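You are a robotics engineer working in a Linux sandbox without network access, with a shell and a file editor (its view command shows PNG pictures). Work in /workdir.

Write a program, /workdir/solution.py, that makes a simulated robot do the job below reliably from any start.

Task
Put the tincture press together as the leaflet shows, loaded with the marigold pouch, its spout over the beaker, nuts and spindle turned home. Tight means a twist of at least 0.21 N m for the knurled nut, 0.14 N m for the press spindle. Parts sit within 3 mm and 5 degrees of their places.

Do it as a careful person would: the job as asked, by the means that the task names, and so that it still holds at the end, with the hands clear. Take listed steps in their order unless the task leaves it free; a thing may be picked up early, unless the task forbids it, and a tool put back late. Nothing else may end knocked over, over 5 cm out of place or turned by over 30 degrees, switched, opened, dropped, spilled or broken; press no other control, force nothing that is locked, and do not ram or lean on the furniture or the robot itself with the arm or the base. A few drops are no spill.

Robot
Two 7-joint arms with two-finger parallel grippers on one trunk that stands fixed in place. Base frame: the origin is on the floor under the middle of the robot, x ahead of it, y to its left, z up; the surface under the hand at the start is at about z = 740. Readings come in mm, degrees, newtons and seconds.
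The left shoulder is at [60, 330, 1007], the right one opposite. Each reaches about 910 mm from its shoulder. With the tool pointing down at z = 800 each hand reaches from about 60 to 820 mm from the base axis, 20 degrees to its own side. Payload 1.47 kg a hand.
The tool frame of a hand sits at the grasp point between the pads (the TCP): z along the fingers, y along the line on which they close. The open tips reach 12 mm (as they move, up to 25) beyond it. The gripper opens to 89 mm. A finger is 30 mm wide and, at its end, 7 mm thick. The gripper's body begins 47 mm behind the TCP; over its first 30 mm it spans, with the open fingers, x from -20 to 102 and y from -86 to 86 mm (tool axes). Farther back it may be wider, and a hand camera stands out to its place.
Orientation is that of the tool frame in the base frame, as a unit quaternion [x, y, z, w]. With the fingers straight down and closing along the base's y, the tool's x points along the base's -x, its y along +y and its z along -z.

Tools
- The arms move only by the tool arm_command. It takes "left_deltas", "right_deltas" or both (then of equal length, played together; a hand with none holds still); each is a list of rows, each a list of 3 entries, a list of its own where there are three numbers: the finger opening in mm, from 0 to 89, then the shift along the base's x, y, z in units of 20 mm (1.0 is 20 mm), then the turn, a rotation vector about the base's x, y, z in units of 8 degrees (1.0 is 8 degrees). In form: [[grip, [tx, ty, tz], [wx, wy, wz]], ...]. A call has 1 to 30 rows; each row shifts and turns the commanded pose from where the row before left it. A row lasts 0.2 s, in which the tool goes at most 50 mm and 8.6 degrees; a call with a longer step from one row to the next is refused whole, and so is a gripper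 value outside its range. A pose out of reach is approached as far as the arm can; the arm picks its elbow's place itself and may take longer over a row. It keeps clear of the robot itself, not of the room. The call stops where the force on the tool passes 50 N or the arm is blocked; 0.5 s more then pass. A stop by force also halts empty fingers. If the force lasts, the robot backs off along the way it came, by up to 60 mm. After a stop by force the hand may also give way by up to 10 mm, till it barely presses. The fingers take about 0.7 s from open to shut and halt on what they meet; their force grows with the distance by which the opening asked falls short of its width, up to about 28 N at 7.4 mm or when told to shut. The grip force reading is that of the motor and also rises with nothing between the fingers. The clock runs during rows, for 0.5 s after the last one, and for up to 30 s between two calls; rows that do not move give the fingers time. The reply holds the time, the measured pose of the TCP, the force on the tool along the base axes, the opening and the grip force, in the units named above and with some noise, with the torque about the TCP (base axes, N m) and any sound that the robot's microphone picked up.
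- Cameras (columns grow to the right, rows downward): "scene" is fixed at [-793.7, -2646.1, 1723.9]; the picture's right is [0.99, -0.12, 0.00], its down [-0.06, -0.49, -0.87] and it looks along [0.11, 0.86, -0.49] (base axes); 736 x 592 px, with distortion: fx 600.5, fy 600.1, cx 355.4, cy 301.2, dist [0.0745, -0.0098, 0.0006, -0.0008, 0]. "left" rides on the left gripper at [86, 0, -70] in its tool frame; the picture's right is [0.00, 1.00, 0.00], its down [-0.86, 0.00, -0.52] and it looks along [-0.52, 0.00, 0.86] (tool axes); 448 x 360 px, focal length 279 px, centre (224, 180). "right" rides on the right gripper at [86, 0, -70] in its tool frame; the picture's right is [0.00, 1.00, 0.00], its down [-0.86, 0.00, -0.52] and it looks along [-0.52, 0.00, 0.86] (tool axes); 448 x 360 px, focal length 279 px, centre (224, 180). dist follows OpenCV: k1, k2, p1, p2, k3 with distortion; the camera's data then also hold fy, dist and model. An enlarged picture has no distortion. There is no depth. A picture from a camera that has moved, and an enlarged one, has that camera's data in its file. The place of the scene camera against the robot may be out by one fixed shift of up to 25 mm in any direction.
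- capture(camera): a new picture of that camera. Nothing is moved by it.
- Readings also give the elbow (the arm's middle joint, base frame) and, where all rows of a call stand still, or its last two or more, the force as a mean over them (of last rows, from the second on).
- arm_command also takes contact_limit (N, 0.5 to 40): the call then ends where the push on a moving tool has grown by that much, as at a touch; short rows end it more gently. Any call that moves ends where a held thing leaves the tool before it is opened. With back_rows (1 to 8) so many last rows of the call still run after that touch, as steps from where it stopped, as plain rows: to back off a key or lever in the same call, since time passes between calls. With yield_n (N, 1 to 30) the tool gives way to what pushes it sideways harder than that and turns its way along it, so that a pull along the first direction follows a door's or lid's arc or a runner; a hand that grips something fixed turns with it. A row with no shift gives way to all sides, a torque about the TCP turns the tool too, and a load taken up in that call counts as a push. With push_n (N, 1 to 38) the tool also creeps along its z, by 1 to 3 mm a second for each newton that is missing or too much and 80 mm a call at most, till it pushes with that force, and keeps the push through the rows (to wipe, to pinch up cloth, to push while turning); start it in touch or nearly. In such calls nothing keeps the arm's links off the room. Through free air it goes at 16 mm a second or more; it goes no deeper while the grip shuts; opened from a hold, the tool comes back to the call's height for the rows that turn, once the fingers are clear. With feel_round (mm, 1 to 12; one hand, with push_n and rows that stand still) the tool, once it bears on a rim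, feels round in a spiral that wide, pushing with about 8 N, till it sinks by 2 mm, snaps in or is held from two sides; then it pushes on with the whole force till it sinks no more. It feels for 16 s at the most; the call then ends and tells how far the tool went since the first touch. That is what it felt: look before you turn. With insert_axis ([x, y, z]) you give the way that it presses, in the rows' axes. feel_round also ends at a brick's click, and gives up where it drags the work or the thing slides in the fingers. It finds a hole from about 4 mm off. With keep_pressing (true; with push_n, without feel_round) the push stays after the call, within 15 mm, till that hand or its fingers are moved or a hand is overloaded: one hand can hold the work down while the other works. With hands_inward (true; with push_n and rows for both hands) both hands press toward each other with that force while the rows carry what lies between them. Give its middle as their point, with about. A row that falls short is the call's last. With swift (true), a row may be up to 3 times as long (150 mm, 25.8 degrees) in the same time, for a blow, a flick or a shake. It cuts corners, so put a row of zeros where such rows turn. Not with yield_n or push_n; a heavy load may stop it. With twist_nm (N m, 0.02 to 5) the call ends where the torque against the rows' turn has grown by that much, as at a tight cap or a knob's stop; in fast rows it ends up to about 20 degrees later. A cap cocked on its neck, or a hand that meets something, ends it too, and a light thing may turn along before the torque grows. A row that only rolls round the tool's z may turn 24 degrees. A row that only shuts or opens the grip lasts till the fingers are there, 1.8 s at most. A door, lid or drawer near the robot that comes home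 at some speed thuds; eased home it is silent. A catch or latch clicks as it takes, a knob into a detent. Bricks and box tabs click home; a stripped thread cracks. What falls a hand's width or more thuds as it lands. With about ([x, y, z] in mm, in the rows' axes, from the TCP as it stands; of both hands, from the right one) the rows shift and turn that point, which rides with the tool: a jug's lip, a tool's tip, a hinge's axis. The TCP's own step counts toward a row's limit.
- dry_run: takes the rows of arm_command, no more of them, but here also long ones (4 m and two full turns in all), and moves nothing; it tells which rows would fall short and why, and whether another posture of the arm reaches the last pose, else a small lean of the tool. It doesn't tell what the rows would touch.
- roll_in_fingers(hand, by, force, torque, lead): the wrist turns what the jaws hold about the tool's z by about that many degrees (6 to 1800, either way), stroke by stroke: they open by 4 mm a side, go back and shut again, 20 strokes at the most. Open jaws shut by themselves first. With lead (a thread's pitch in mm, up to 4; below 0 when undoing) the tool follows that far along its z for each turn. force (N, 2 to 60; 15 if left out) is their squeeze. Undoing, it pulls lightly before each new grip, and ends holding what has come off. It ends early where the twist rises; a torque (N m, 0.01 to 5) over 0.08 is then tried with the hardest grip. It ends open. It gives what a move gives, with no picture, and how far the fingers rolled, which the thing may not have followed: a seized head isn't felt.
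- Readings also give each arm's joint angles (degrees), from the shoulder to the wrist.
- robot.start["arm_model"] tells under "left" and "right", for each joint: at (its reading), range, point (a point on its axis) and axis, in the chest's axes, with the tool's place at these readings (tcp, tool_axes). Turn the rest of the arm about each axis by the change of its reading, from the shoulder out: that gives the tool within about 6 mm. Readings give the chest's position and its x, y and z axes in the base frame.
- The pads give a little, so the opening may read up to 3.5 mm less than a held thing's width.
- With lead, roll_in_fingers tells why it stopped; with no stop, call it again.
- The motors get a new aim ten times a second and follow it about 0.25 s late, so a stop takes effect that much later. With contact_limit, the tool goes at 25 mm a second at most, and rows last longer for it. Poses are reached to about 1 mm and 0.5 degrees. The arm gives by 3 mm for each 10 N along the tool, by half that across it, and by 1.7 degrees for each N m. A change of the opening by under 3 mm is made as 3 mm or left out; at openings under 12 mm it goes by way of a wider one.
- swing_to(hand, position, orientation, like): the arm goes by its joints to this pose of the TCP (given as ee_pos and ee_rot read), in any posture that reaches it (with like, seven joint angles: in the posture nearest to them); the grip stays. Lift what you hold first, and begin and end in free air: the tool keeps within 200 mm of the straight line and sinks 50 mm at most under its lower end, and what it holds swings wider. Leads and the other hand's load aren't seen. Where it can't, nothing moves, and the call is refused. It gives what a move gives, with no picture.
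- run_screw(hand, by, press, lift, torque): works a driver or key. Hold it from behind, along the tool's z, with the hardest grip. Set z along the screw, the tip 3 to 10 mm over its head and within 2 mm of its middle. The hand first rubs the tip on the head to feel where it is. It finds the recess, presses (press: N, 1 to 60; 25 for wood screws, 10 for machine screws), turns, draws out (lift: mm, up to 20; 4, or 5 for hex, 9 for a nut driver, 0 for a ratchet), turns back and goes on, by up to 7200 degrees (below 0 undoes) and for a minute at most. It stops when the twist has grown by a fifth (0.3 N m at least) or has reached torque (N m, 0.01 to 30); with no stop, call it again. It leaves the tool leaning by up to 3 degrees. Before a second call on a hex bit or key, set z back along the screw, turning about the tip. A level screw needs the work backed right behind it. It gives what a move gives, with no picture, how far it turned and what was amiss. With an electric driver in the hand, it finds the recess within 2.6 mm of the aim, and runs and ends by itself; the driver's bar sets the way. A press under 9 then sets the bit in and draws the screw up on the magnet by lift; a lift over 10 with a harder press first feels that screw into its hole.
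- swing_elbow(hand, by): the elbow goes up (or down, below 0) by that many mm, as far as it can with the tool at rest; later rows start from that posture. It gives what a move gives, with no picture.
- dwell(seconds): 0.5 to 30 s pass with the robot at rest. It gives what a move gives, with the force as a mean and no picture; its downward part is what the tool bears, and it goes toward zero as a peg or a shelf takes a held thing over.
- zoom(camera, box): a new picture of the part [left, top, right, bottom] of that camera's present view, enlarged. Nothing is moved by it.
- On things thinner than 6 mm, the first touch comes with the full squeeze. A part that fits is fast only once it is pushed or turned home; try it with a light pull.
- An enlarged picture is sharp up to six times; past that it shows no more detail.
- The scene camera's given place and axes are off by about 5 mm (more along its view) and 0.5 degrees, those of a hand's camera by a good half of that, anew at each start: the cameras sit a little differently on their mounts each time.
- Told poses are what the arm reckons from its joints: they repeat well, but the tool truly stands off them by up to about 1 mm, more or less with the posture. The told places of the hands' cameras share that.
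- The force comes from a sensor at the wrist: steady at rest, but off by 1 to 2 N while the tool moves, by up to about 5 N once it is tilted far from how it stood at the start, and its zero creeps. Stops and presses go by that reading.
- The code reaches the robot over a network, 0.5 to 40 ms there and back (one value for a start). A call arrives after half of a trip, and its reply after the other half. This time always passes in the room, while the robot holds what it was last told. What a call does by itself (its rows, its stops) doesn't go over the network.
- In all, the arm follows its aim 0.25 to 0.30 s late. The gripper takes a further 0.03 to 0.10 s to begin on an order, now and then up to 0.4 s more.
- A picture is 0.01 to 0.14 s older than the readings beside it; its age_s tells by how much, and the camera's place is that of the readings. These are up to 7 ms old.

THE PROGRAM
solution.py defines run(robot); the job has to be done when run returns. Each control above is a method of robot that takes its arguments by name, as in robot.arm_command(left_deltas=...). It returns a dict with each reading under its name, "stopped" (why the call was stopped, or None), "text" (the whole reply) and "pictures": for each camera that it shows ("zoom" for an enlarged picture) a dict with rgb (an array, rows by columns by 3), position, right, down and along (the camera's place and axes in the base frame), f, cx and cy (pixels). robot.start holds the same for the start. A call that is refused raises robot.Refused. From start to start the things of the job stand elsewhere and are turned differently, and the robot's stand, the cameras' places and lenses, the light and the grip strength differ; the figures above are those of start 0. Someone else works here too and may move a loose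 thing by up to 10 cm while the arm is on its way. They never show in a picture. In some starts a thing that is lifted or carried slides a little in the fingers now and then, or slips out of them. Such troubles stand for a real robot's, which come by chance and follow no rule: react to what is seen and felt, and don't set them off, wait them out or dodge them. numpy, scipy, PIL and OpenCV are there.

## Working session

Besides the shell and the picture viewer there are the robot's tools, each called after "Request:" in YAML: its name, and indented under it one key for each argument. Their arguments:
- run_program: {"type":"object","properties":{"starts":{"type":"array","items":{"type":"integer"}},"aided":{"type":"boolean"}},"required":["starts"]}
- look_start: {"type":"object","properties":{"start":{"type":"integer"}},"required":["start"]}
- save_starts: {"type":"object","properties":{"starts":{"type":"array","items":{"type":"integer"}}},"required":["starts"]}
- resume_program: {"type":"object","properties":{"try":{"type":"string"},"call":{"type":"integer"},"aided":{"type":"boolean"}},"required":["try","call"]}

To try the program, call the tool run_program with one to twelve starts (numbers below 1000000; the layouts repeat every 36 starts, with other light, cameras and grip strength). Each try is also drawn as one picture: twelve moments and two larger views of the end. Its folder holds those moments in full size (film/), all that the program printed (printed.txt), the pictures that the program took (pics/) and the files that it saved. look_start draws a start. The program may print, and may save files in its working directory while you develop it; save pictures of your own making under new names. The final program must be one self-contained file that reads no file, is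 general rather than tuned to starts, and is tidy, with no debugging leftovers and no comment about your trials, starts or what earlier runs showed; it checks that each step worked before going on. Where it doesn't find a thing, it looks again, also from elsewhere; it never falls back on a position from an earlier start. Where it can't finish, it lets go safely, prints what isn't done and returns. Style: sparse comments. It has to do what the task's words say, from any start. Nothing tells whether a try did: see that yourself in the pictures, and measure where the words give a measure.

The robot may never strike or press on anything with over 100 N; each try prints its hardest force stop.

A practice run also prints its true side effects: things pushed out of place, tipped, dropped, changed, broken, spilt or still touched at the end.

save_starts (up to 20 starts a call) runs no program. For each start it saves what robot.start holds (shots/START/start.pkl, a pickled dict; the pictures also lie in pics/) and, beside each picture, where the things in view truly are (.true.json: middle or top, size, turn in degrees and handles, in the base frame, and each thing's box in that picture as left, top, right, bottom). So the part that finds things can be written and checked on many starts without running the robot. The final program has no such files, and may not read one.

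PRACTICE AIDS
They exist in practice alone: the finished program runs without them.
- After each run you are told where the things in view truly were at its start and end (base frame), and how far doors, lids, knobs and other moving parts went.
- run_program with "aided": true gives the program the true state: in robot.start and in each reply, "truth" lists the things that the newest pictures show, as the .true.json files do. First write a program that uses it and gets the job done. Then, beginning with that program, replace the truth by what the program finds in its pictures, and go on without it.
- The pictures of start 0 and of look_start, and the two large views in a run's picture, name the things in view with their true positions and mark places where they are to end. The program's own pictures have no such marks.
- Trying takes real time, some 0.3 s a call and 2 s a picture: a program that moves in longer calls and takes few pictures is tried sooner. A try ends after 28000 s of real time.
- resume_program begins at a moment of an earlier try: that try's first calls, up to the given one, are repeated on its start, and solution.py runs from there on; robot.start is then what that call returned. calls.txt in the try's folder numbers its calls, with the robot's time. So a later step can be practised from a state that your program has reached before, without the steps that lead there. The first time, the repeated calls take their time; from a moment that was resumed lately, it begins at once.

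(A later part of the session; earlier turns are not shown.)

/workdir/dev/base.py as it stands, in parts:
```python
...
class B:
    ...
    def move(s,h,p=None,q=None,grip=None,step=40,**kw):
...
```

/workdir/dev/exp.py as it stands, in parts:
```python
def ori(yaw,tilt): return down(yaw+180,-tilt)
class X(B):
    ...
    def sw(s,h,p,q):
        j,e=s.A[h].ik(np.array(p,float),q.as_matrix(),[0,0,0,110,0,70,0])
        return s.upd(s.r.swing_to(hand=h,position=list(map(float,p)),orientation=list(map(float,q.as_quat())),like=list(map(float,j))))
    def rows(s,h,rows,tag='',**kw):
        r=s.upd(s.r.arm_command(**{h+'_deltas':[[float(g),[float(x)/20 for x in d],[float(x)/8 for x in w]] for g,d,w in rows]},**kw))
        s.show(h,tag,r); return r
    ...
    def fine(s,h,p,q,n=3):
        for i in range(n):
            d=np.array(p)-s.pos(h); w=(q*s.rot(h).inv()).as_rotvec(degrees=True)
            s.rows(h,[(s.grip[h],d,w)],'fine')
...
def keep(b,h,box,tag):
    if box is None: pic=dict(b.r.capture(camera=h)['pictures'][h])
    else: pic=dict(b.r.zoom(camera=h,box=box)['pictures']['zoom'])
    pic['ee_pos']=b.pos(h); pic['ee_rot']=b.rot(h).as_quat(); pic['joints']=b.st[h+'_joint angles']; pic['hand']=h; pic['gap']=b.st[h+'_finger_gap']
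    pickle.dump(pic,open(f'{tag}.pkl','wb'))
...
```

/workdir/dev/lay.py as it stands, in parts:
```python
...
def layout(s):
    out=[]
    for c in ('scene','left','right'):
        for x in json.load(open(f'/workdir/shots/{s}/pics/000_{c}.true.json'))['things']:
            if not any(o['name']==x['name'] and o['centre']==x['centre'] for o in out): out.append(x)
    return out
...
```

View /tmp/m.png

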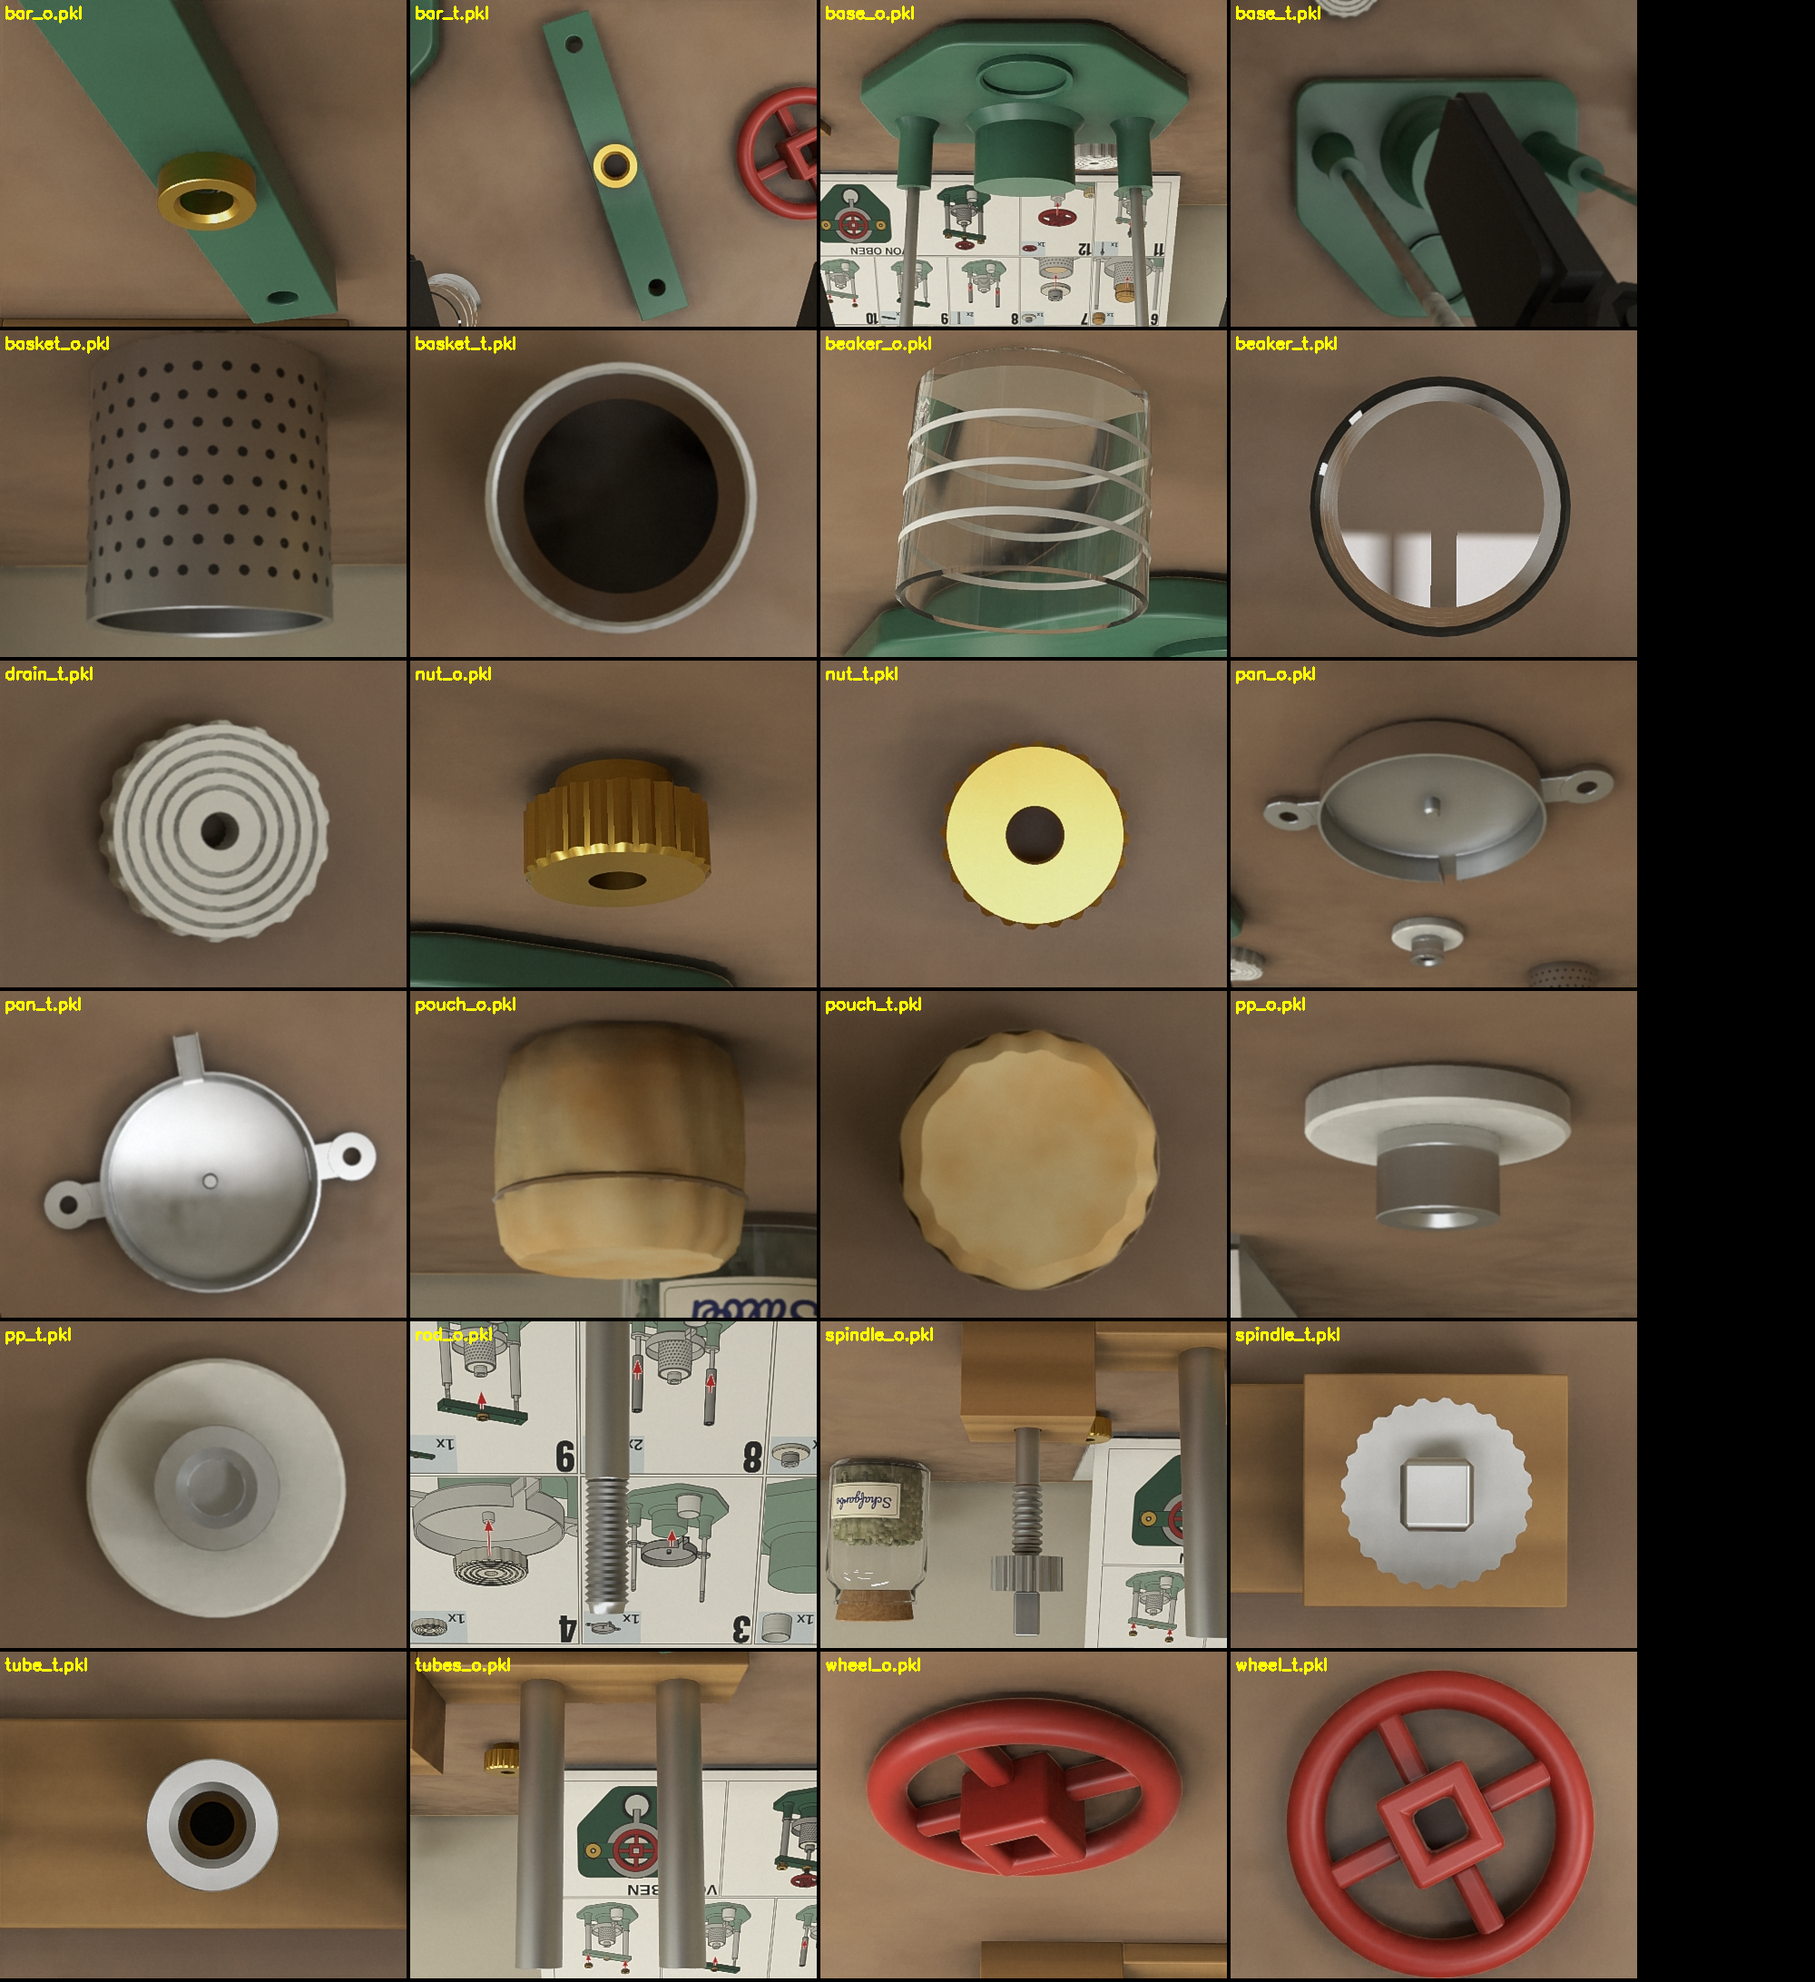

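```bash
cd /workdir; python3 - <<'E'
import sys; sys.path.insert(0,'dev')
from lay import *
for s in (24,15,4,0):
    print(s)
    for x in layout(s): print('  ',x['name'],x['centre'],x['size'],x['yaw'])
E
cat runs/012_start0/printed.txt | head -60; cat solution.py | tail -40
```

```text
24
   small beaker [567.0, -111.0, 759.0] [42.0, 42.0, 38.0] 13.0
   juice pan [309.0, 275.0, 750.0] [168.0, 125.0, 20.0] 0.0
   drain plate [267.0, 101.0, 746.0] [52.0, 52.0, 12.0] 7.0
   press basket [530.0, 218.0, 771.0] [58.0, 58.0, 62.0] -84.0
   marigold pouch [489.0, 360.0, 761.0] [50.0, 48.0, 42.0] -97.0
   pressing plate [265.0, -35.0, 752.0] [52.0, 52.0, 24.0] 43.0
   spacer tube [488.0, -155.0, 804.0] [18.0, 18.0, 112.0] -90.0
   spacer tube [488.0, -210.0, 804.0] [18.0, 18.0, 112.0] -90.0
   crossbar [384.0, -309.0, 752.0] [176.0, 28.0, 24.0] -107.0
   handwheel [271.0, -283.0, 750.0] [78.0, 78.0, 20.0] -164.0
   knurled nut [574.0, 17.0, 748.0] [28.0, 28.0, 16.0] 160.0
   knurled nut [301.0, -199.0, 748.0] [28.0, 28.0, 16.0] -79.0
   press spindle [488.0, -280.0, 802.0] [28.0, 28.0, 116.0] -90.0
   press base [426.0, 20.0, 846.0] [196.0, 164.0, 211.0] -90.0
   leaflet [731.0, 79.0, 873.0] [420.0, 193.0, 265.0] -84.0
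15
   small beaker [333.0, 7.0, 759.0] [42.0, 42.0, 38.0] 93.0
   juice pan [399.0, 333.0, 750.0] [168.0, 125.0, 20.0] 151.0
   drain plate [623.0, 117.0, 746.0] [52.0, 52.0, 12.0] 105.0
   press basket [615.0, 230.0, 771.0] [58.0, 58.0, 62.0] 176.0
   marigold pouch [598.0, 450.0, 761.0] [50.0, 48.0, 42.0] -135.0
   pressing plate [312.0, 129.0, 752.0] [52.0, 52.0, 24.0] 156.0
   spacer tube [538.0, -105.0, 804.0] [18.0, 18.0, 112.0] -90.0
   spacer tube [538.0, -160.0, 804.0] [18.0, 18.0, 112.0] -90.0
   crossbar [619.0, -36.0, 752.0] [176.0, 28.0, 24.0] -111.0
   handwheel [657.0, -280.0, 750.0] [78.0, 78.0, 20.0] 16.0
   knurled nut [475.0, -142.0, 748.0] [28.0, 28.0, 16.0] -145.0
   knurled nut [388.0, -170.0, 748.0] [28.0, 28.0, 16.0] 67.0
   press spindle [538.0, -230.0, 802.0] [28.0, 28.0, 116.0] -90.0
   press base [476.0, 70.0, 846.0] [196.0, 164.0, 211.0] -90.0
4
   small beaker [607.0, 14.0, 759.0] [42.0, 42.0, 38.0] 12.0
   juice pan [372.0, 417.0, 750.0] [168.0, 125.0, 20.0] -114.0
   drain plate [649.0, 544.0, 746.0] [52.0, 52.0, 12.0] -3.0
   press basket [381.0, 225.0, 771.0] [58.0, 58.0, 62.0] 169.0
   marigold pouch [537.0, 264.0, 761.0] [50.0, 48.0, 42.0] 75.0
   pressing plate [326.0, -75.0, 752.0] [52.0, 52.0, 24.0] -142.0
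   spacer tube [538.0, -105.0, 804.0] [18.0, 18.0, 112.0] -90.0
   spacer tube [538.0, -160.0, 804.0] [18.0, 18.0, 112.0] -90.0
   crossbar [374.0, -218.0, 752.0] [176.0, 28.0, 24.0] 105.0
   handwheel [640.0, -113.0, 750.0] [78.0, 78.0, 20.0] 101.0
   knurled nut [305.0, 92.0, 748.0] [28.0, 28.0, 16.0] -68.0
   knurled nut [558.0, -62.0, 748.0] [28.0, 28.0, 16.0] -94.0
   press spindle [538.0, -230.0, 802.0] [28.0, 28.0, 116.0] -90.0
   press base [476.0, 70.0, 846.0] [196.0, 164.0, 211.0] -90.0
0
   small beaker [364.0, -181.0, 759.0] [42.0, 42.0, 38.0] 38.0
   juice pan [467.0, 150.0, 750.0] [168.0, 125.0, 20.0] 100.0
   drain plate [678.0, -17.0, 746.0] [52.0, 52.0, 12.0] -45.0
   press basket [716.0, 262.0, 771.0] [58.0, 58.0, 62.0] 30.0
   marigold pouch [698.0, 383.0, 761.0] [50.0, 48.0, 42.0] 99.0
   pressing plate [621.0, 145.0, 752.0] [52.0, 52.0, 24.0] -169.0
   spacer tube [588.0, -255.0, 804.0] [18.0, 18.0, 112.0] -90.0
   spacer tube [588.0, -310.0, 804.0] [18.0, 18.0, 112.0] -90.0
   crossbar [448.0, -281.0, 752.0] [176.0, 28.0, 24.0] -161.0
   handwheel [456.0, -390.0, 750.0] [78.0, 78.0, 20.0] 27.0
   knurled nut [368.0, -119.0, 748.0] [28.0, 28.0, 16.0] 78.0
   knurled nut [713.0, -344.0, 748.0] [28.0, 28.0, 16.0] -61.0
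   press spindle [588.0, -380.0, 802.0] [28.0, 28.0, 116.0] -90.0
   press base [526.0, -80.0, 846.0] [196.0, 164.0, 211.0] -90.0
[368.0, -119.0, 748.0]
900 [368.0, -119.0, 748.0]
870 [368.0, -119.0, 748.0]
840 [368.0, -119.0, 748.0]
820 [368.0, -119.0, 748.0]
800 [368.0, -119.0, 748.0]
fine 15.1 [368.2, -118.8, 769.5] [89.84, -0.32, -0.16] F [-0.3, -0.6, 0.0] T [0.09, -0.05, -0.01] g 44.9 0.0 []
close 16.0 [367.5, -119.0, 769.4] [89.84, -0.32, -0.16] F [-0.1, 0.1, 0.0] T [0.0, -0.06, 0.0] g 27.1 28.3 []
still 17.1 [367.4, -119.0, 769.4] [89.84, -0.32, -0.16] F [-0.2, -0.1, 0.1] T [0.02, -0.07, 0.01] g 27.1 28.3 []
still 20.4 [368.2, -119.4, 1010.1] [89.84, -0.08, 0.08] F [-0.1, 0.1, -0.5] T [-0.01, -0.02, 0.0] g 27.1 27.6 []
fine 23.5 [550.6, -151.5, 989.4] [90.0, 0.32, 0.0] F [-0.5, 0.1, -0.3] T [-0.02, -0.09, 0.0] g 27.1 27.7 []
fine 24.3 [549.7, -151.4, 990.3] [90.0, -0.08, 0.41] F [-0.6, 0.5, -0.5] T [-0.07, -0.09, 0.0] g 27.1 27.6 []
[550.0, -152.0, 969.0]
hover [ 549.7 -151.4  990.3] [26.1, 9.3, -6.7, 101.7, 1.4, 69.3, -71.1]
down 27.4 [550.1, -151.7, 980.7] [90.0, -0.08, 0.41] F [-0.5, 0.0, 0.6] T [-0.02, -0.06, 0.0] g 27.1 28.4 ["stopped in row 13 (right hand): the force on the tool changed by as much as was asked; the commanded pose now lies on the row's line, as far along as the tool got"]
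still 28.5 [550.1, -151.7, 980.7] [90.0, -0.08, 0.41] F [-0.8, 0.0, 0.4] T [-0.03, -0.08, 0.0] g 27.1 28.0 []
touch [ 550.1 -151.7  980.7] [26.0, 9.7, -6.6, 102.8, 1.5, 67.9, -71.1]
turn 29.4 [550.2, -152.6, 980.6] [60.16, -0.07, 0.36] F [-0.5, 0.0, 0.0] T [-0.05, -0.11, 0.0] g 27.1 28.2 []
turn 30.4 [549.9, -152.1, 980.7] [30.27, -0.12, 0.44] F [-0.3, 0.2, 0.0] T [0.01, -0.07, 0.0] g 27.1 27.4 []
turn 31.3 [549.8, -152.1, 980.6] [0.23, -0.12, 0.34] F [-0.8, 0.2, 0.2] T [0.01, -0.16, 0.0] g 27.1 27.6 []
turn 32.2 [549.7, -152.3, 980.6] [-30.02, -0.03, -0.11] F [0.2, -0.6, 2.0] T [0.03, -0.15, 0.0] g 27.1 27.6 []
turn 33.2 [549.5, -151.7, 980.6] [-60.1, -0.03, 0.41] F [-0.4, 0.3, 2.8] T [0.04, -0.1, 0.0] g 27.1 28.0 []
turn 34.1 [549.4, -151.6, 980.6] [-90.16, 0.08, 0.41] F [-1.3, 0.5, 3.5] T [0.03, -0.16, 0.01] g 27.1 27.8 []
turned [ 549.4 -151.6  980.6] [35.0, 9.4, -16.1, 103.8, 2.8, 66.9, 108.1]
pull 35.9 [549.5, -151.4, 981.4] [-89.84, 0.08, 0.24] F [-0.8, -0.1, -0.4] T [0.02, -0.12, 0.01] g 27.1 27.5 []
back 37.6 [549.5, -151.6, 980.6] [-89.84, 0.08, 0.24] F [-0.9, -0.3, 2.3] T [0.01, -0.12, 0.01] g 27.1 28.0 []
roll 55.3 [549.0, -151.7, 977.2] [40.13, 0.01, -0.36] F [-0.7, 0.2, 0.1] T [-0.04, -0.1, 0.0] g 0.0 21.0 ['heard: thud', 'fingers rolled: 50.0', 'strokes: 1', 'stopped: the grip shut on nothing']
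rolled0 [ 549.  -151.7  977.2] [24.1, 9.2, -4.2, 104.0, 0.3, 66.6, -20.3]
roll 57.3 [549.0, -151.7, 977.2] [40.13, 0.01, -0.36] F [-0.6, 0.3, 0.1] T [-0.05, -0.1, 0.0] g 0.0 21.1 ['fingers rolled: 0.0', 'strokes: 0', 'stopped: the jaws are shut, and hold nothing']
rolled1 [ 549.  -151.7  977.2] [24.1, 9.2, -4.2, 104.0, 0.3, 66.6, -20.3]
[{'name': 'knurled nut', 'centre': [429.0, -155.0, 748.0], 'size': [28.0, 28.0, 16.0], 'yaw': -179.0, 'tilt': 0, 'foot_top_z': [740.0, 756.0]}, {'name': 'knurled nut', 'centre': [713.0, -344.0, 748.0], 'size': [28.0, 28.0, 16.0], 'yaw': -61.0, 'tilt': 0, 'foot_top_z': [740.0, 756.0]}]
        s.show(h,tag,r); return r
    def show(s,h,tag,r):
        e=(s.rot(h)*R.from_quat([1,0,0,0]).inv()).as_euler("ZYX",degrees=True).round(2).tolist()
        extra=[l for l in r['text'].split('\n') if not l.startswith(('left_','right_','clock','chest','left joints','right joints'))]
        print(tag,r['clock'],r[h+'_ee_pos'],e,'F',r[h+'_contact_force'],'T',r[h+'_wrist_torque'],'g',r[h+'_finger_gap'],r[h+'_grasp_force'],extra)
    def fine(s,h,p,q,n=3):
        for i in range(n):
            d=np.array(p)-s.pos(h); w=(q*s.rot(h).inv()).as_rotvec(degrees=True)
            s.rows(h,[(s.grip[h],d,w)],'fine')
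Z=[0,0,0]
def keep(b,h,box,tag):
    if box is None: pic=dict(b.r.capture(camera=h)['pictures'][h])
    else: pic=dict(b.r.zoom(camera=h,box=box)['pictures']['zoom'])
    pic['ee_pos']=b.pos(h); pic['ee_rot']=b.rot(h).as_quat(); pic['joints']=b.st[h+'_joint angles']; pic['hand']=h; pic['gap']=b.st[h+'_finger_gap']
    pickle.dump(pic,open(f'{tag}.pkl','wb'))
def aim(P,q,dist,v=0):
    a=CAM_A+v*CAM_D; a/=np.linalg.norm(a)
    return np.array(P,float)-q.apply(a)*dist-q.apply(CAM_P)
def run(robot):
    b=X(robot)
    sp=[t for t in robot.start['truth'] if 'spindle' in t['name']][0]['centre']
    ax=np.array([sp[0]-30,sp[1]+300,800.])
    b.sw('right',[350,-450,1080],ori(-20,0))
    for h,sg in (('left',1),('right',-1)):
        az=np.degrees(np.arctan2(ax[1]-330*sg,ax[0]-60))
        b.sw(h,[400,330*sg,900],ori(0,20))
        for g in (89,50,15):
            b.rows(h,[(g,Z,Z)]); b.rows(h,[(g,Z,Z)]*2)
            if g==89:
                keep(b,h,[0,216,180,360],f'{h}_f{g}a'); keep(b,h,[268,216,448,360],f'{h}_f{g}b')
            else: keep(b,h,[124,199,324,360],f'{h}_f{g}')
        b.grip[h]=89
        b.move(h,[400,330*sg,1050])
        for k,(yaw,tilt,d) in enumerate(((0,30,330),(60,15,340),(-60,15,340),(120,0,380),(-120,0,380),(145,-20,330),(-145,-20,330),(0,45,330))):
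            q=ori(az+yaw,tilt); p=aim(ax-[20,0,0],q,d,-0.1)
            try:
                b.sw(h,p,q); b.rows(h,[(89,Z,Z)]*2,f'v{k}')
                keep(b,h,[84,40,364,265],f'{h}_v{k}')
            except robot.Refused as e: print(k,p,e)
        b.sw(h,[350,450*sg,1080],ori(20*sg,0))
```

```bash
cd /workdir; cat > dev/exp2.py <<'E'
LOG=open('log.txt','w')
_p=print
def print(*a): _p(*a,file=LOG,flush=True)
def tip(g): return 12+55*np.cos(np.arcsin((35.465-(88.9-g)/2)/55))-42.04
def hd(a): return np.array([np.cos(np.radians(a)),np.sin(np.radians(a))])
AX=np.array([508.,70])
def pick(b,h,xy,ztip,w,yaw,op=None,top=1040):
    op=op or min(89,w+25); q=ori(yaw,0)
    b.sw(h,[*xy,1040],q); b.move(h,[*xy,ztip+tip(w)+30],q,grip=op); b.fine(h,[*xy,ztip+tip(w)],q,2)
    b.rows(h,[(op,Z,Z)]*3,'tare')
    b.grip[h]=0; b.rows(h,[(0,Z,Z)],'close'); b.rows(h,[(0,Z,Z)]*3,'still')
    b.move(h,[*xy,top],q); b.rows(h,[(0,Z,Z)]*3,'lifted'); keep(b,h,None,f'p{b.n}_held'); b.n+=1
def descend(b,h,dz,lim=4,step=2,**kw):
    while dz>0:
        n=int(min(30,np.ceil(dz/step))); r=b.rows(h,[(b.grip[h],[0,0,-step],Z)]*n,'down',contact_limit=lim,**kw); dz-=n*step
        if r['stopped']: break
    b.rows(h,[(b.grip[h],Z,Z)]*3,'still')
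def place(b,h,xy,z0,dz,yaw,op,top=1040,step=2):
    q=ori(yaw,0); b.move(h,[*xy,top],q); b.move(h,[*xy,z0],q); b.fine(h,[*xy,z0],q,2); keep(b,h,None,f'p{b.n}_hover'); b.n+=1
    descend(b,h,dz,step=step); keep(b,h,None,f'p{b.n}_down'); b.n+=1
    if op:
        b.grip[h]=op; b.rows(h,[(op,Z,Z)],'open'); b.move(h,[*xy,1060]); keep(b,h,None,f'p{b.n}_after'); b.n+=1
def park(b,h):
    sg=1 if h=='left' else -1
    b.sw(h,[350,450*sg,1080],ori(20*sg,0))
E
cat dev/base.py dev/kin.py dev/exp.py dev/exp2.py > solution.py; cat >> solution.py <<'E'
def run(robot):
    b=X(robot)
    park(b,'left')
    print('beaker'); pick(b,'right',(607,14),762,42,0); place(b,'right',AX+[-80.2,0],820,30,90,60); park(b,'right')
    print('pan'); pick(b,'left',np.array([372,417])-10*hd(156),744.5,8,-55-24,op=30); place(b,'left',AX,990,180,-55,25,step=4)
    print('drain'); pick(b,'left',(649,544),743,52,0); place(b,'left',AX,850,30,-55,64)
    print('basket'); pick(b,'left',(381,225),784,58,0); place(b,'left',AX,890,35,-55,72)
    print('pouch'); pick(b,'left',(537,264),770,48,0); place(b,'left',AX,925,50,-55,62); park(b,'left')
    print('pp'); pick(b,'right',(326,-75),750,24,0); place(b,'right',AX,905,35,55,34)
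    print('tube'); pick(b,'right',(538,-105),842,18,0,top=1100); place(b,'right',AX+[0,72],1080,160,0,34,top=1100,step=4)
    print('tube'); pick(b,'right',(538,-160),842,18,0,top=1100); place(b,'right',AX+[0,-72],1080,160,0,34,top=1100,step=4)
    print('bar'); pick(b,'right',(374,-218),744,28,105); place(b,'right',AX,987,60,90,44)
E
```

```text
(no output)
```

Request:
run_program:
  starts: [4]
  aided: true

```text
start 4: the program ran to its end; ended at 259 s after 194 calls; force stops 0; side effects: none; picture: runs/014_start4/film.png
truly, at the start (base frame, mm): small beaker middle [607.0, 14.0, 759.0], turned 12.0 degrees; juice pan middle [372.0, 417.0, 750.0], turned -114.0 degrees; drain plate middle [649.0, 544.0, 746.0], turned -3.0 degrees; press basket middle [381.0, 225.0, 771.0], turned 169.0 degrees; marigold pouch middle [537.0, 264.0, 761.0], turned 75.0 degrees; pressing plate middle [326.0, -75.0, 752.0], turned -142.0 degrees; spacer tube middle [538.0, -105.0, 804.0], turned -90.0 degrees; spacer tube middle [538.0, -160.0, 804.0], turned -90.0 degrees; crossbar middle [374.0, -218.0, 752.0], turned 105.0 degrees; handwheel middle [640.0, -113.0, 750.0], turned 101.0 degrees; knurled nut middle [305.0, 92.0, 748.0], turned -68.0 degrees; knurled nut middle [558.0, -62.0, 748.0], turned -94.0 degrees; press spindle middle [538.0, -230.0, 802.0], turned -90.0 degrees; press base middle [476.0, 70.0, 846.0], turned -90.0 degrees
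truly, at the end (base frame, mm): small beaker middle [427.0, 70.0, 773.0], turned 104.0 degrees; juice pan middle [370.0, 417.0, 750.0], turned -115.0 degrees; press basket middle [507.0, 67.0, 829.0], turned 115.0 degrees; marigold pouch middle [506.0, 67.0, 831.0], turned 19.0 degrees; pressing plate middle [508.0, 68.0, 864.0], turned -88.0 degrees; spacer tube middle [603.0, 116.0, 756.0], turned 61.0 degrees; spacer tube middle [508.0, -2.0, 854.0], turned -90.0 degrees; crossbar middle [508.0, 70.0, 917.0], turned 90.0 degrees; handwheel middle [640.0, -113.0, 750.0], turned 101.0 degrees; knurled nut middle [305.0, 92.0, 748.0], turned -68.0 degrees; knurled nut middle [558.0, -62.0, 748.0], turned -94.0 degrees; press spindle middle [538.0, -230.0, 802.0], turned -90.0 degrees; press base middle [476.0, 70.0, 846.0], turned -90.0 degrees; leaflet middle [767.0, 169.0, 873.0], turned -96.0 degrees
```

```bash
cd /workdir; cat runs/014_start4/log.txt | grep -v '^fine' | cut -c1-200 | sed 's/; the commanded.*//; s/the force on the tool changed.*/CONTACT/'
```

```text
beaker
tare 12.4 [607.1, 14.0, 785.5] [0.0, 0.0, 0.11] F [-0.4, 0.0, 0.1] T [-0.01, -0.06, 0.01] g 66.9 0.1 []
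close 14.1 [607.1, 14.1, 785.5] [0.0, 0.0, 0.11] F [-0.5, 0.0, 0.1] T [0.0, -0.08, 0.0] g 40.7 27.7 []
still 15.2 [607.1, 14.1, 785.5] [0.0, 0.0, 0.11] F [-0.4, 0.0, -0.2] T [-0.01, -0.07, 0.01] g 40.7 27.5 []
lifted 18.5 [607.6, 14.3, 1040.6] [0.0, 0.0, 0.11] F [-0.1, -0.4, -0.3] T [0.05, -0.02, 0.0] g 40.7 26.8 []
down 28.2 [428.8, 69.5, 799.6] [89.51, 0.0, 0.16] F [-0.2, 0.4, -0.4] T [-0.06, -0.06, 0.01] g 40.7 27.6 ["stopped in row 13 (right hand): CONTACT
still 29.4 [427.6, 69.7, 799.7] [89.6, 0.0, 0.16] F [-0.3, 0.2, -0.4] T [-0.03, -0.03, 0.0] g 40.7 27.3 []
open 30.4 [427.6, 69.7, 799.7] [89.6, 0.0, 0.16] F [-0.4, 0.2, -0.5] T [-0.04, -0.06, 0.0] g 60.0 0.0 []
pan
tare 42.3 [381.7, 413.0, 769.0] [-78.88, -0.16, -0.02] F [0.0, -0.5, 0.1] T [0.06, 0.01, 0.0] g 30.0 0.0 []
close 43.5 [381.7, 413.0, 769.0] [-78.88, -0.16, -0.02] F [-0.2, -0.5, 0.2] T [0.07, 0.0, 0.0] g 8.0 27.7 []
still 44.6 [381.7, 413.0, 769.0] [-78.88, -0.16, -0.02] F [-0.2, -0.7, 0.1] T [0.09, 0.0, 0.01] g 8.0 28.0 []
stopped stopped in row 7 (left hand): the held thing left the tool
lifted 47.9 [380.2, 412.5, 1039.5] [-78.8, -0.07, -0.09] F [0.1, -0.1, -0.1] T [0.01, 0.02, -0.01] g 0.0 22.7 []
down 59.6 [507.8, 69.7, 869.4] [-54.62, 0.31, -0.16] F [-0.2, -0.2, 0.3] T [0.03, -0.03, 0.0] g 0.0 22.7 []
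down 63.0 [508.7, 69.4, 822.7] [-54.62, 0.31, -0.16] F [-0.4, 0.0, 0.8] T [0.05, -0.04, -0.01] g 0.0 22.3 ["stopped in row 14 (left hand): CONTACT
still 64.2 [507.8, 70.0, 822.5] [-54.62, 0.31, -0.16] F [0.0, -0.2, 0.0] T [0.02, 0.01, 0.0] g 0.0 23.0 []
open 65.4 [507.8, 69.6, 823.4] [-54.67, 0.15, -0.21] F [-1.0, 0.0, 1.9] T [0.02, -0.03, 0.0] g 24.7 0.1 []
drain
tare 75.2 [648.7, 544.1, 763.8] [-0.23, 0.0, 0.11] F [0.0, -0.3, 0.4] T [0.04, 0.0, -0.01] g 77.1 0.1 []
close 76.9 [648.7, 544.0, 763.6] [0.23, -0.0, 0.11] F [-0.2, -0.4, 0.1] T [0.05, -0.02, 0.0] g 52.1 28.0 []
still 78.1 [648.7, 544.1, 763.6] [0.23, -0.0, 0.11] F [0.0, -0.3, 0.1] T [0.04, -0.02, 0.0] g 52.1 28.1 []
lifted 82.8 [648.1, 544.4, 1040.0] [-0.23, -0.12, -0.34] F [-0.1, -0.6, 0.1] T [0.08, -0.02, -0.01] g 52.1 28.0 []
down 93.2 [507.7, 69.9, 821.6] [-54.92, -0.05, -0.1] F [0.2, -0.4, 1.0] T [0.04, 0.0, -0.01] g 52.1 28.1 ["stopped in row 15 (left hand): CONTACT
still 94.3 [507.7, 69.9, 821.7] [-54.77, -0.05, -0.1] F [-0.3, -0.4, 0.6] T [0.06, -0.03, 0.0] g 52.1 28.2 []
open 95.3 [507.7, 69.8, 821.6] [-54.92, 0.16, 0.31] F [0.0, -0.4, 0.4] T [0.05, 0.0, 0.0] g 63.8 0.1 []
basket
tare 103.4 [381.3, 224.7, 805.0] [-0.46, 0.0, 0.0] F [0.0, -0.5, 0.5] T [0.07, 0.01, 0.0] g 82.8 0.1 []
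close 105.1 [381.7, 225.2, 805.5] [-0.46, -0.46, -0.11] F [-0.1, -0.5, 0.0] T [0.06, -0.01, 0.0] g 57.4 27.8 []
still 106.2 [381.7, 225.2, 805.1] [-0.46, -0.46, -0.11] F [-0.1, -0.4, 0.2] T [0.05, -0.01, 0.0] g 57.4 28.2 []
lifted 109.2 [380.3, 224.9, 1039.9] [0.11, 0.11, -0.11] F [-0.1, -0.2, -1.0] T [0.03, 0.0, 0.0] g 57.4 27.3 []
down 118.2 [508.1, 69.8, 863.1] [-55.03, -0.05, -0.1] F [0.2, -0.6, 0.4] T [0.03, -0.03, 0.0] g 57.4 28.0 ["stopped in row 16 (left hand): CONTACT
still 119.4 [508.1, 69.8, 863.1] [-55.03, -0.05, -0.1] F [0.2, -0.5, 0.3] T [0.02, -0.02, 0.01] g 57.4 27.8 []
open 120.4 [508.1, 69.8, 863.1] [-55.03, -0.05, -0.1] F [0.0, -0.5, 0.3] T [0.07, 0.0, -0.01] g 71.8 0.0 []
pouch
tare 128.2 [537.2, 263.6, 792.7] [-0.23, -0.34, -0.46] F [-0.3, -0.3, 0.4] T [0.03, -0.03, 0.0] g 71.8 0.1 []
close 129.9 [537.2, 263.6, 792.8] [-0.11, -0.46, -0.46] F [-0.3, -0.7, 0.3] T [0.04, -0.01, -0.01] g 46.4 27.7 []
still 131.1 [537.2, 263.6, 792.8] [-0.11, -0.46, -0.34] F [-0.4, -0.6, 0.2] T [0.04, -0.03, -0.01] g 46.4 27.9 []
lifted 134.2 [536.3, 264.2, 1039.8] [-0.11, 0.34, -0.0] F [-0.2, -0.3, -0.8] T [0.04, -0.03, -0.01] g 46.4 27.8 []
down 144.3 [508.6, 70.3, 883.7] [-55.18, 0.2, -0.11] F [0.1, -0.3, 0.5] T [0.03, -0.03, -0.01] g 46.4 28.1 ["stopped in row 24 (left hand): CONTACT
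still 145.5 [508.6, 70.3, 883.7] [-55.18, 0.2, -0.11] F [-0.2, 0.0, 0.4] T [0.01, -0.02, 0.0] g 46.4 27.3 []
open 146.5 [508.6, 70.3, 883.7] [-55.18, 0.2, -0.11] F [0.0, -0.1, 0.2] T [0.01, -0.01, 0.0] g 62.3 0.0 []
pp
tare 158.0 [326.5, -75.1, 775.6] [0.11, 0.23, 0.11] F [-0.1, 0.2, -0.5] T [-0.04, -0.01, 0.0] g 48.6 0.0 []
close 159.2 [326.0, -75.2, 775.4] [0.11, -0.23, -0.11] F [-0.5, 0.0, -0.3] T [0.03, -0.03, 0.0] g 23.6 27.8 []
still 160.4 [326.0, -75.2, 775.4] [0.11, -0.23, -0.11] F [-0.5, -0.2, -0.2] T [0.03, -0.02, 0.01] g 23.6 27.4 []
lifted 163.5 [325.5, -75.1, 1039.6] [0.0, 0.23, 0.23] F [0.2, 0.1, -1.3] T [-0.01, 0.03, -0.01] g 23.6 27.4 []
down 171.6 [507.8, 68.9, 887.4] [54.67, -0.15, -0.21] F [0.5, 0.3, -0.2] T [0.0, 0.04, -0.01] g 23.6 27.7 ["stopped in row 11 (right hand): CONTACT
still 172.7 [507.8, 68.8, 887.4] [54.67, -0.15, -0.21] F [0.2, 0.2, -0.4] T [0.01, 0.01, 0.0] g 23.6 27.8 []
open 173.7 [507.7, 68.8, 887.4] [54.67, -0.15, -0.21] F [0.1, 0.0, -0.2] T [0.0, 0.01, 0.0] g 33.8 0.0 []
tube
tare 181.1 [537.2, -105.5, 866.9] [-0.12, -0.23, 0.34] F [-0.1, -0.5, -0.2] T [0.06, -0.02, 0.0] g 43.3 0.0 []
close 182.3 [537.2, -105.5, 866.9] [-0.12, -0.23, 0.34] F [-0.1, -0.5, -0.1] T [0.06, -0.02, 0.0] g 17.9 28.5 []
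still 183.4 [537.2, -105.5, 866.9] [-0.12, -0.23, 0.34] F [-0.1, -0.2, -0.4] T [0.01, -0.02, -0.01] g 17.9 28.5 []
lifted 188.0 [538.1, -104.5, 1100.6] [-0.11, 0.11, 0.23] F [-0.2, 0.1, -2.0] T [-0.02, -0.02, -0.01] g 17.9 27.9 []
down 199.1 [507.5, 124.4, 976.3] [0.34, -0.23, 0.11] F [0.1, 0.1, 0.4] T [0.01, 0.0, -0.01] g 17.5 28.1 ["stopped in row 30 (right hand): CONTACT
still 200.2 [507.5, 124.4, 976.3] [0.34, -0.23, 0.11] F [-0.1, 0.1, 0.2] T [0.01, -0.04, 0.0] g 17.5 27.7 []
open 201.5 [507.5, 124.4, 976.2] [0.34, -0.23, 0.11] F [-0.3, -0.5, -0.3] T [0.07, -0.05, 0.0] g 34.6 0.0 []
tube
tare 209.0 [538.2, -160.2, 867.1] [-0.11, 0.0, 0.23] F [-0.1, -0.3, -0.1] T [0.03, -0.01, 0.0] g 43.3 0.1 []
close 210.2 [538.2, -160.2, 867.1] [-0.11, 0.0, 0.23] F [0.3, 0.2, -0.2] T [-0.04, 0.05, 0.0] g 17.9 27.8 []
still 211.3 [538.2, -160.2, 867.1] [-0.11, -0.11, 0.23] F [-0.1, 0.1, 0.1] T [-0.02, -0.03, -0.01] g 17.9 27.8 []
lifted 214.3 [537.9, -160.2, 1099.6] [-0.11, -0.0, -0.23] F [0.0, -0.3, -1.6] T [0.04, -0.01, 0.0] g 17.9 27.9 []
down 225.0 [508.2, -1.9, 960.6] [-0.34, -0.0, -0.46] F [0.1, -0.2, -1.7] T [0.02, 0.01, 0.0] g 17.9 28.0 []
down 227.6 [508.2, -1.9, 920.6] [-0.34, -0.0, -0.46] F [0.2, 0.0, -2.0] T [0.0, 0.03, 0.01] g 17.9 27.9 []
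still 228.7 [508.2, -1.9, 920.6] [-0.34, -0.0, -0.46] F [0.3, -0.1, -1.7] T [0.01, 0.04, 0.0] g 17.9 27.4 []
open 229.7 [508.3, -1.9, 920.8] [-0.34, -0.0, -0.46] F [0.0, -0.2, -0.3] T [0.02, 0.0, 0.0] g 33.4 0.1 []
bar
tare 239.0 [374.7, -218.1, 769.3] [105.53, -0.39, -0.14] F [-0.5, -0.1, -0.2] T [0.0, -0.08, 0.0] g 53.6 0.1 []
close 240.2 [374.6, -218.2, 769.2] [105.53, -0.39, -0.14] F [-1.2, -0.3, 0.0] T [-0.01, -0.13, -0.02] g 28.1 27.6 []
still 241.3 [374.7, -218.1, 769.2] [105.53, -0.39, -0.14] F [-0.5, -0.4, -0.3] T [-0.17, -0.09, -0.02] g 28.1 28.3 []
lifted 244.5 [374.3, -217.8, 1040.0] [104.95, -0.07, -0.09] F [-0.2, -0.3, -2.4] T [0.03, -0.03, 0.0] g 28.1 28.5 []
down 255.4 [508.5, 69.9, 937.6] [89.84, -0.08, 0.08] F [-0.4, -0.4, -2.3] T [0.04, -0.05, 0.01] g 28.1 27.7 ["stopped in row 28 (right hand): CONTACT
still 256.6 [509.0, 70.0, 938.2] [89.84, -0.16, 0.0] F [-0.3, -0.8, -2.4] T [0.01, -0.02, 0.0] g 28.1 28.2 []
open 257.6 [508.0, 70.2, 938.3] [89.84, -0.16, 0.0] F [-0.3, 0.1, -0.2] T [-0.01, -0.04, 0.0] g 43.7 0.0 []
```

View /workdir/runs/014_start4/film.png

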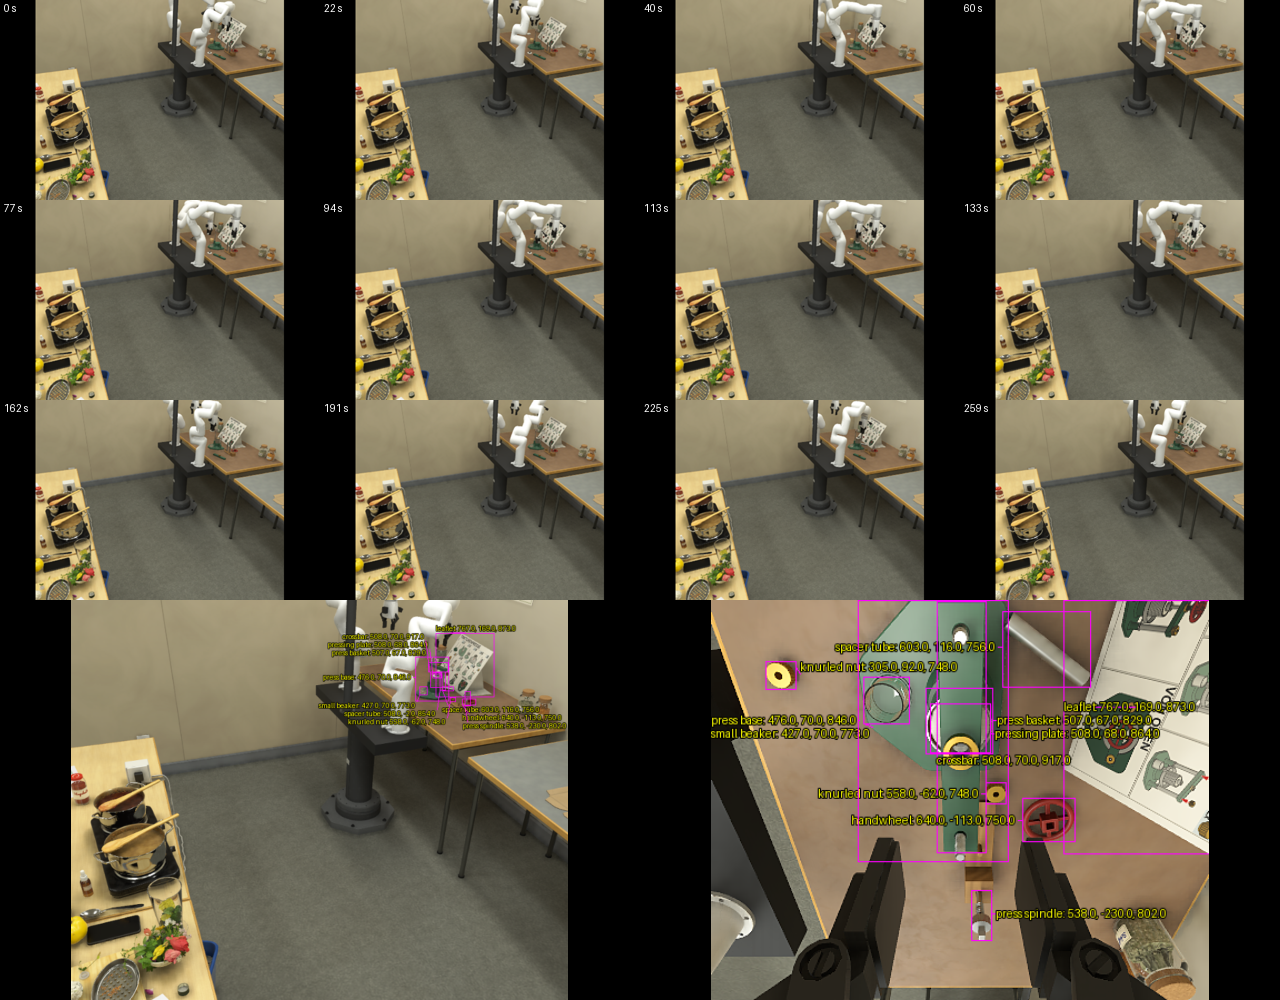

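```bash
cd /workdir; cat dev/base.py dev/kin.py dev/exp.py dev/exp2.py > solution.py; cat >> solution.py <<'E'
def tr(b,h,tag):
    r=b.r.capture(camera=h); print(tag,[(t['centre'],t['yaw'],t['tilt'],t['foot_top_z']) for t in r.get('truth',[]) if 'pan' in t['name']]); keep(b,h,None,tag)
    return [t for t in r.get('truth',[]) if 'pan' in t['name']][0]
def run(robot):
    b=X(robot); h='left'
    b.sw(h,[372,417,900],ori(-24,0))
    def where():
        t=tr(b,h,f'w{b.n}'); b.n+=1
        return np.array(t['centre'][:2])-10*hd(t['yaw']-90),t['yaw']
    def trial(tag,xy,zt,yaw,op,cl):
        q=ori(yaw,0); b.move(h,[*xy,830],q,grip=op); b.fine(h,[*xy,zt],q,2); b.rows(h,[(op,Z,Z)]*2,'tare'); tr(b,h,tag+'0')
        b.grip[h]=cl; b.rows(h,[(cl,Z,Z)],'close'); b.rows(h,[(cl,Z,Z)]*2,'still'); tr(b,h,tag+'1')
        b.rows(h,[(cl,[0,0,3],Z)]*8+[(cl,Z,Z)]*3,'lift'); tr(b,h,tag+'2')
        b.rows(h,[(cl,[0,0,30],Z)]*3+[(cl,[0,0,-30],Z)]*3+[(cl,Z,Z)]*3,'shake'); tr(b,h,tag+'3')
        descend(b,h,26); b.grip[h]=op; b.rows(h,[(op,Z,Z)],'open'); b.move(h,[*xy,880])
    c,y=where(); trial('pin',c,768,y+90,30,0)
    c,y=where(); trial('wall',c+51.7*hd(y+90),769.5,y,20,0)
    c,y=where(); trial('inner',c,745+tip(83),y+90,70,89)
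E
```

```text
(no output)
```

Request:
run_program:
  starts: [4]
  aided: true

```text
start 4: the program crashed; ended at 4 s after 5 calls; force stops 0; side effects: none; picture: runs/015_start4/film.png
truly, at the start (base frame, mm): small beaker middle [607.0, 14.0, 759.0], turned 12.0 degrees; juice pan middle [372.0, 417.0, 750.0], turned -114.0 degrees; drain plate middle [649.0, 544.0, 746.0], turned -3.0 degrees; press basket middle [381.0, 225.0, 771.0], turned 169.0 degrees; marigold pouch middle [537.0, 264.0, 761.0], turned 75.0 degrees; pressing plate middle [326.0, -75.0, 752.0], turned -142.0 degrees; spacer tube middle [538.0, -105.0, 804.0], turned -90.0 degrees; spacer tube middle [538.0, -160.0, 804.0], turned -90.0 degrees; crossbar middle [374.0, -218.0, 752.0], turned 105.0 degrees; handwheel middle [640.0, -113.0, 750.0], turned 101.0 degrees; knurled nut middle [305.0, 92.0, 748.0], turned -68.0 degrees; knurled nut middle [558.0, -62.0, 748.0], turned -94.0 degrees; press spindle middle [538.0, -230.0, 802.0], turned -90.0 degrees; press base middle [476.0, 70.0, 846.0], turned -90.0 degrees
truly, at the end (base frame, mm): small beaker middle [607.0, 14.0, 759.0], turned 12.0 degrees; juice pan middle [372.0, 417.0, 750.0], turned -114.0 degrees; drain plate middle [649.0, 544.0, 746.0], turned -3.0 degrees; press basket middle [381.0, 225.0, 771.0], turned 169.0 degrees; marigold pouch middle [537.0, 264.0, 761.0], turned 75.0 degrees; pressing plate middle [326.0, -75.0, 752.0], turned -142.0 degrees; spacer tube middle [538.0, -105.0, 804.0], turned -90.0 degrees; spacer tube middle [538.0, -160.0, 804.0], turned -90.0 degrees; crossbar middle [374.0, -218.0, 752.0], turned 105.0 degrees; handwheel middle [640.0, -113.0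, 750.0], turned 101.0 degrees; knurled nut middle [558.0, -62.0, 748.0], turned -94.0 degrees; press spindle middle [538.0, -230.0, 802.0], turned -90.0 degrees; press base middle [476.0, 70.0, 846.0], turned -90.0 degrees; leaflet middle [767.0, 169.0, 873.0], turned -96.0 degrees
Traceback (most recent call last):
  File "solution.py", line 152, in run
    c,y=where(); trial('pin',c,768,y+90,30,0)
                 ~~~~~^^^^^^^^^^^^^^^^^^^^^^^
  File "solution.py", line 147, in trial
    q=ori(yaw,0); b.move(h,[*xy,830],q,grip=op); b.fine(h,[*xy,zt],q,2); b.rows(h,[(op,Z,Z)]*2,'tare'); tr(b,h,tag+'0')
                                                 ~~~~~~^^^^^^^^^^^^^^^^
  File "solution.py", line 102, in fine
    s.rows(h,[(s.grip[h],d,w)],'fine')
    ~~~~~~^^^^^^^^^^^^^^^^^^^^^^^^^^^^
  File "solution.py", line 93, in rows
    r=s.upd(s.r.arm_command(**{h+'_deltas':[[float(g),[float(x)/20 for x in d],[float(x)/8 for x in w]] for g,d,w in rows]},**kw))
            ~~~~~~~~~~~~~~~^^^^^^^^^^^^^^^^^^^^^^^^^^^^^^^^^^^^^^^^^^^^^^^^^^^^^^^^^^^^^^^^^^^^^^^^^^^^^^^^^^^^^^^^^^^^^^^^^^^^^^
Refused: row 1 steps farther than a row can; nothing moved
```

```bash
cd /workdir; sed -i 's/b.move(h,\[\*xy,830\],q,grip=op); b.fine/b.move(h,[*xy,830],q,grip=op); b.move(h,[*xy,zt+5],q); b.fine/' solution.py
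```

```text
(no output)
```

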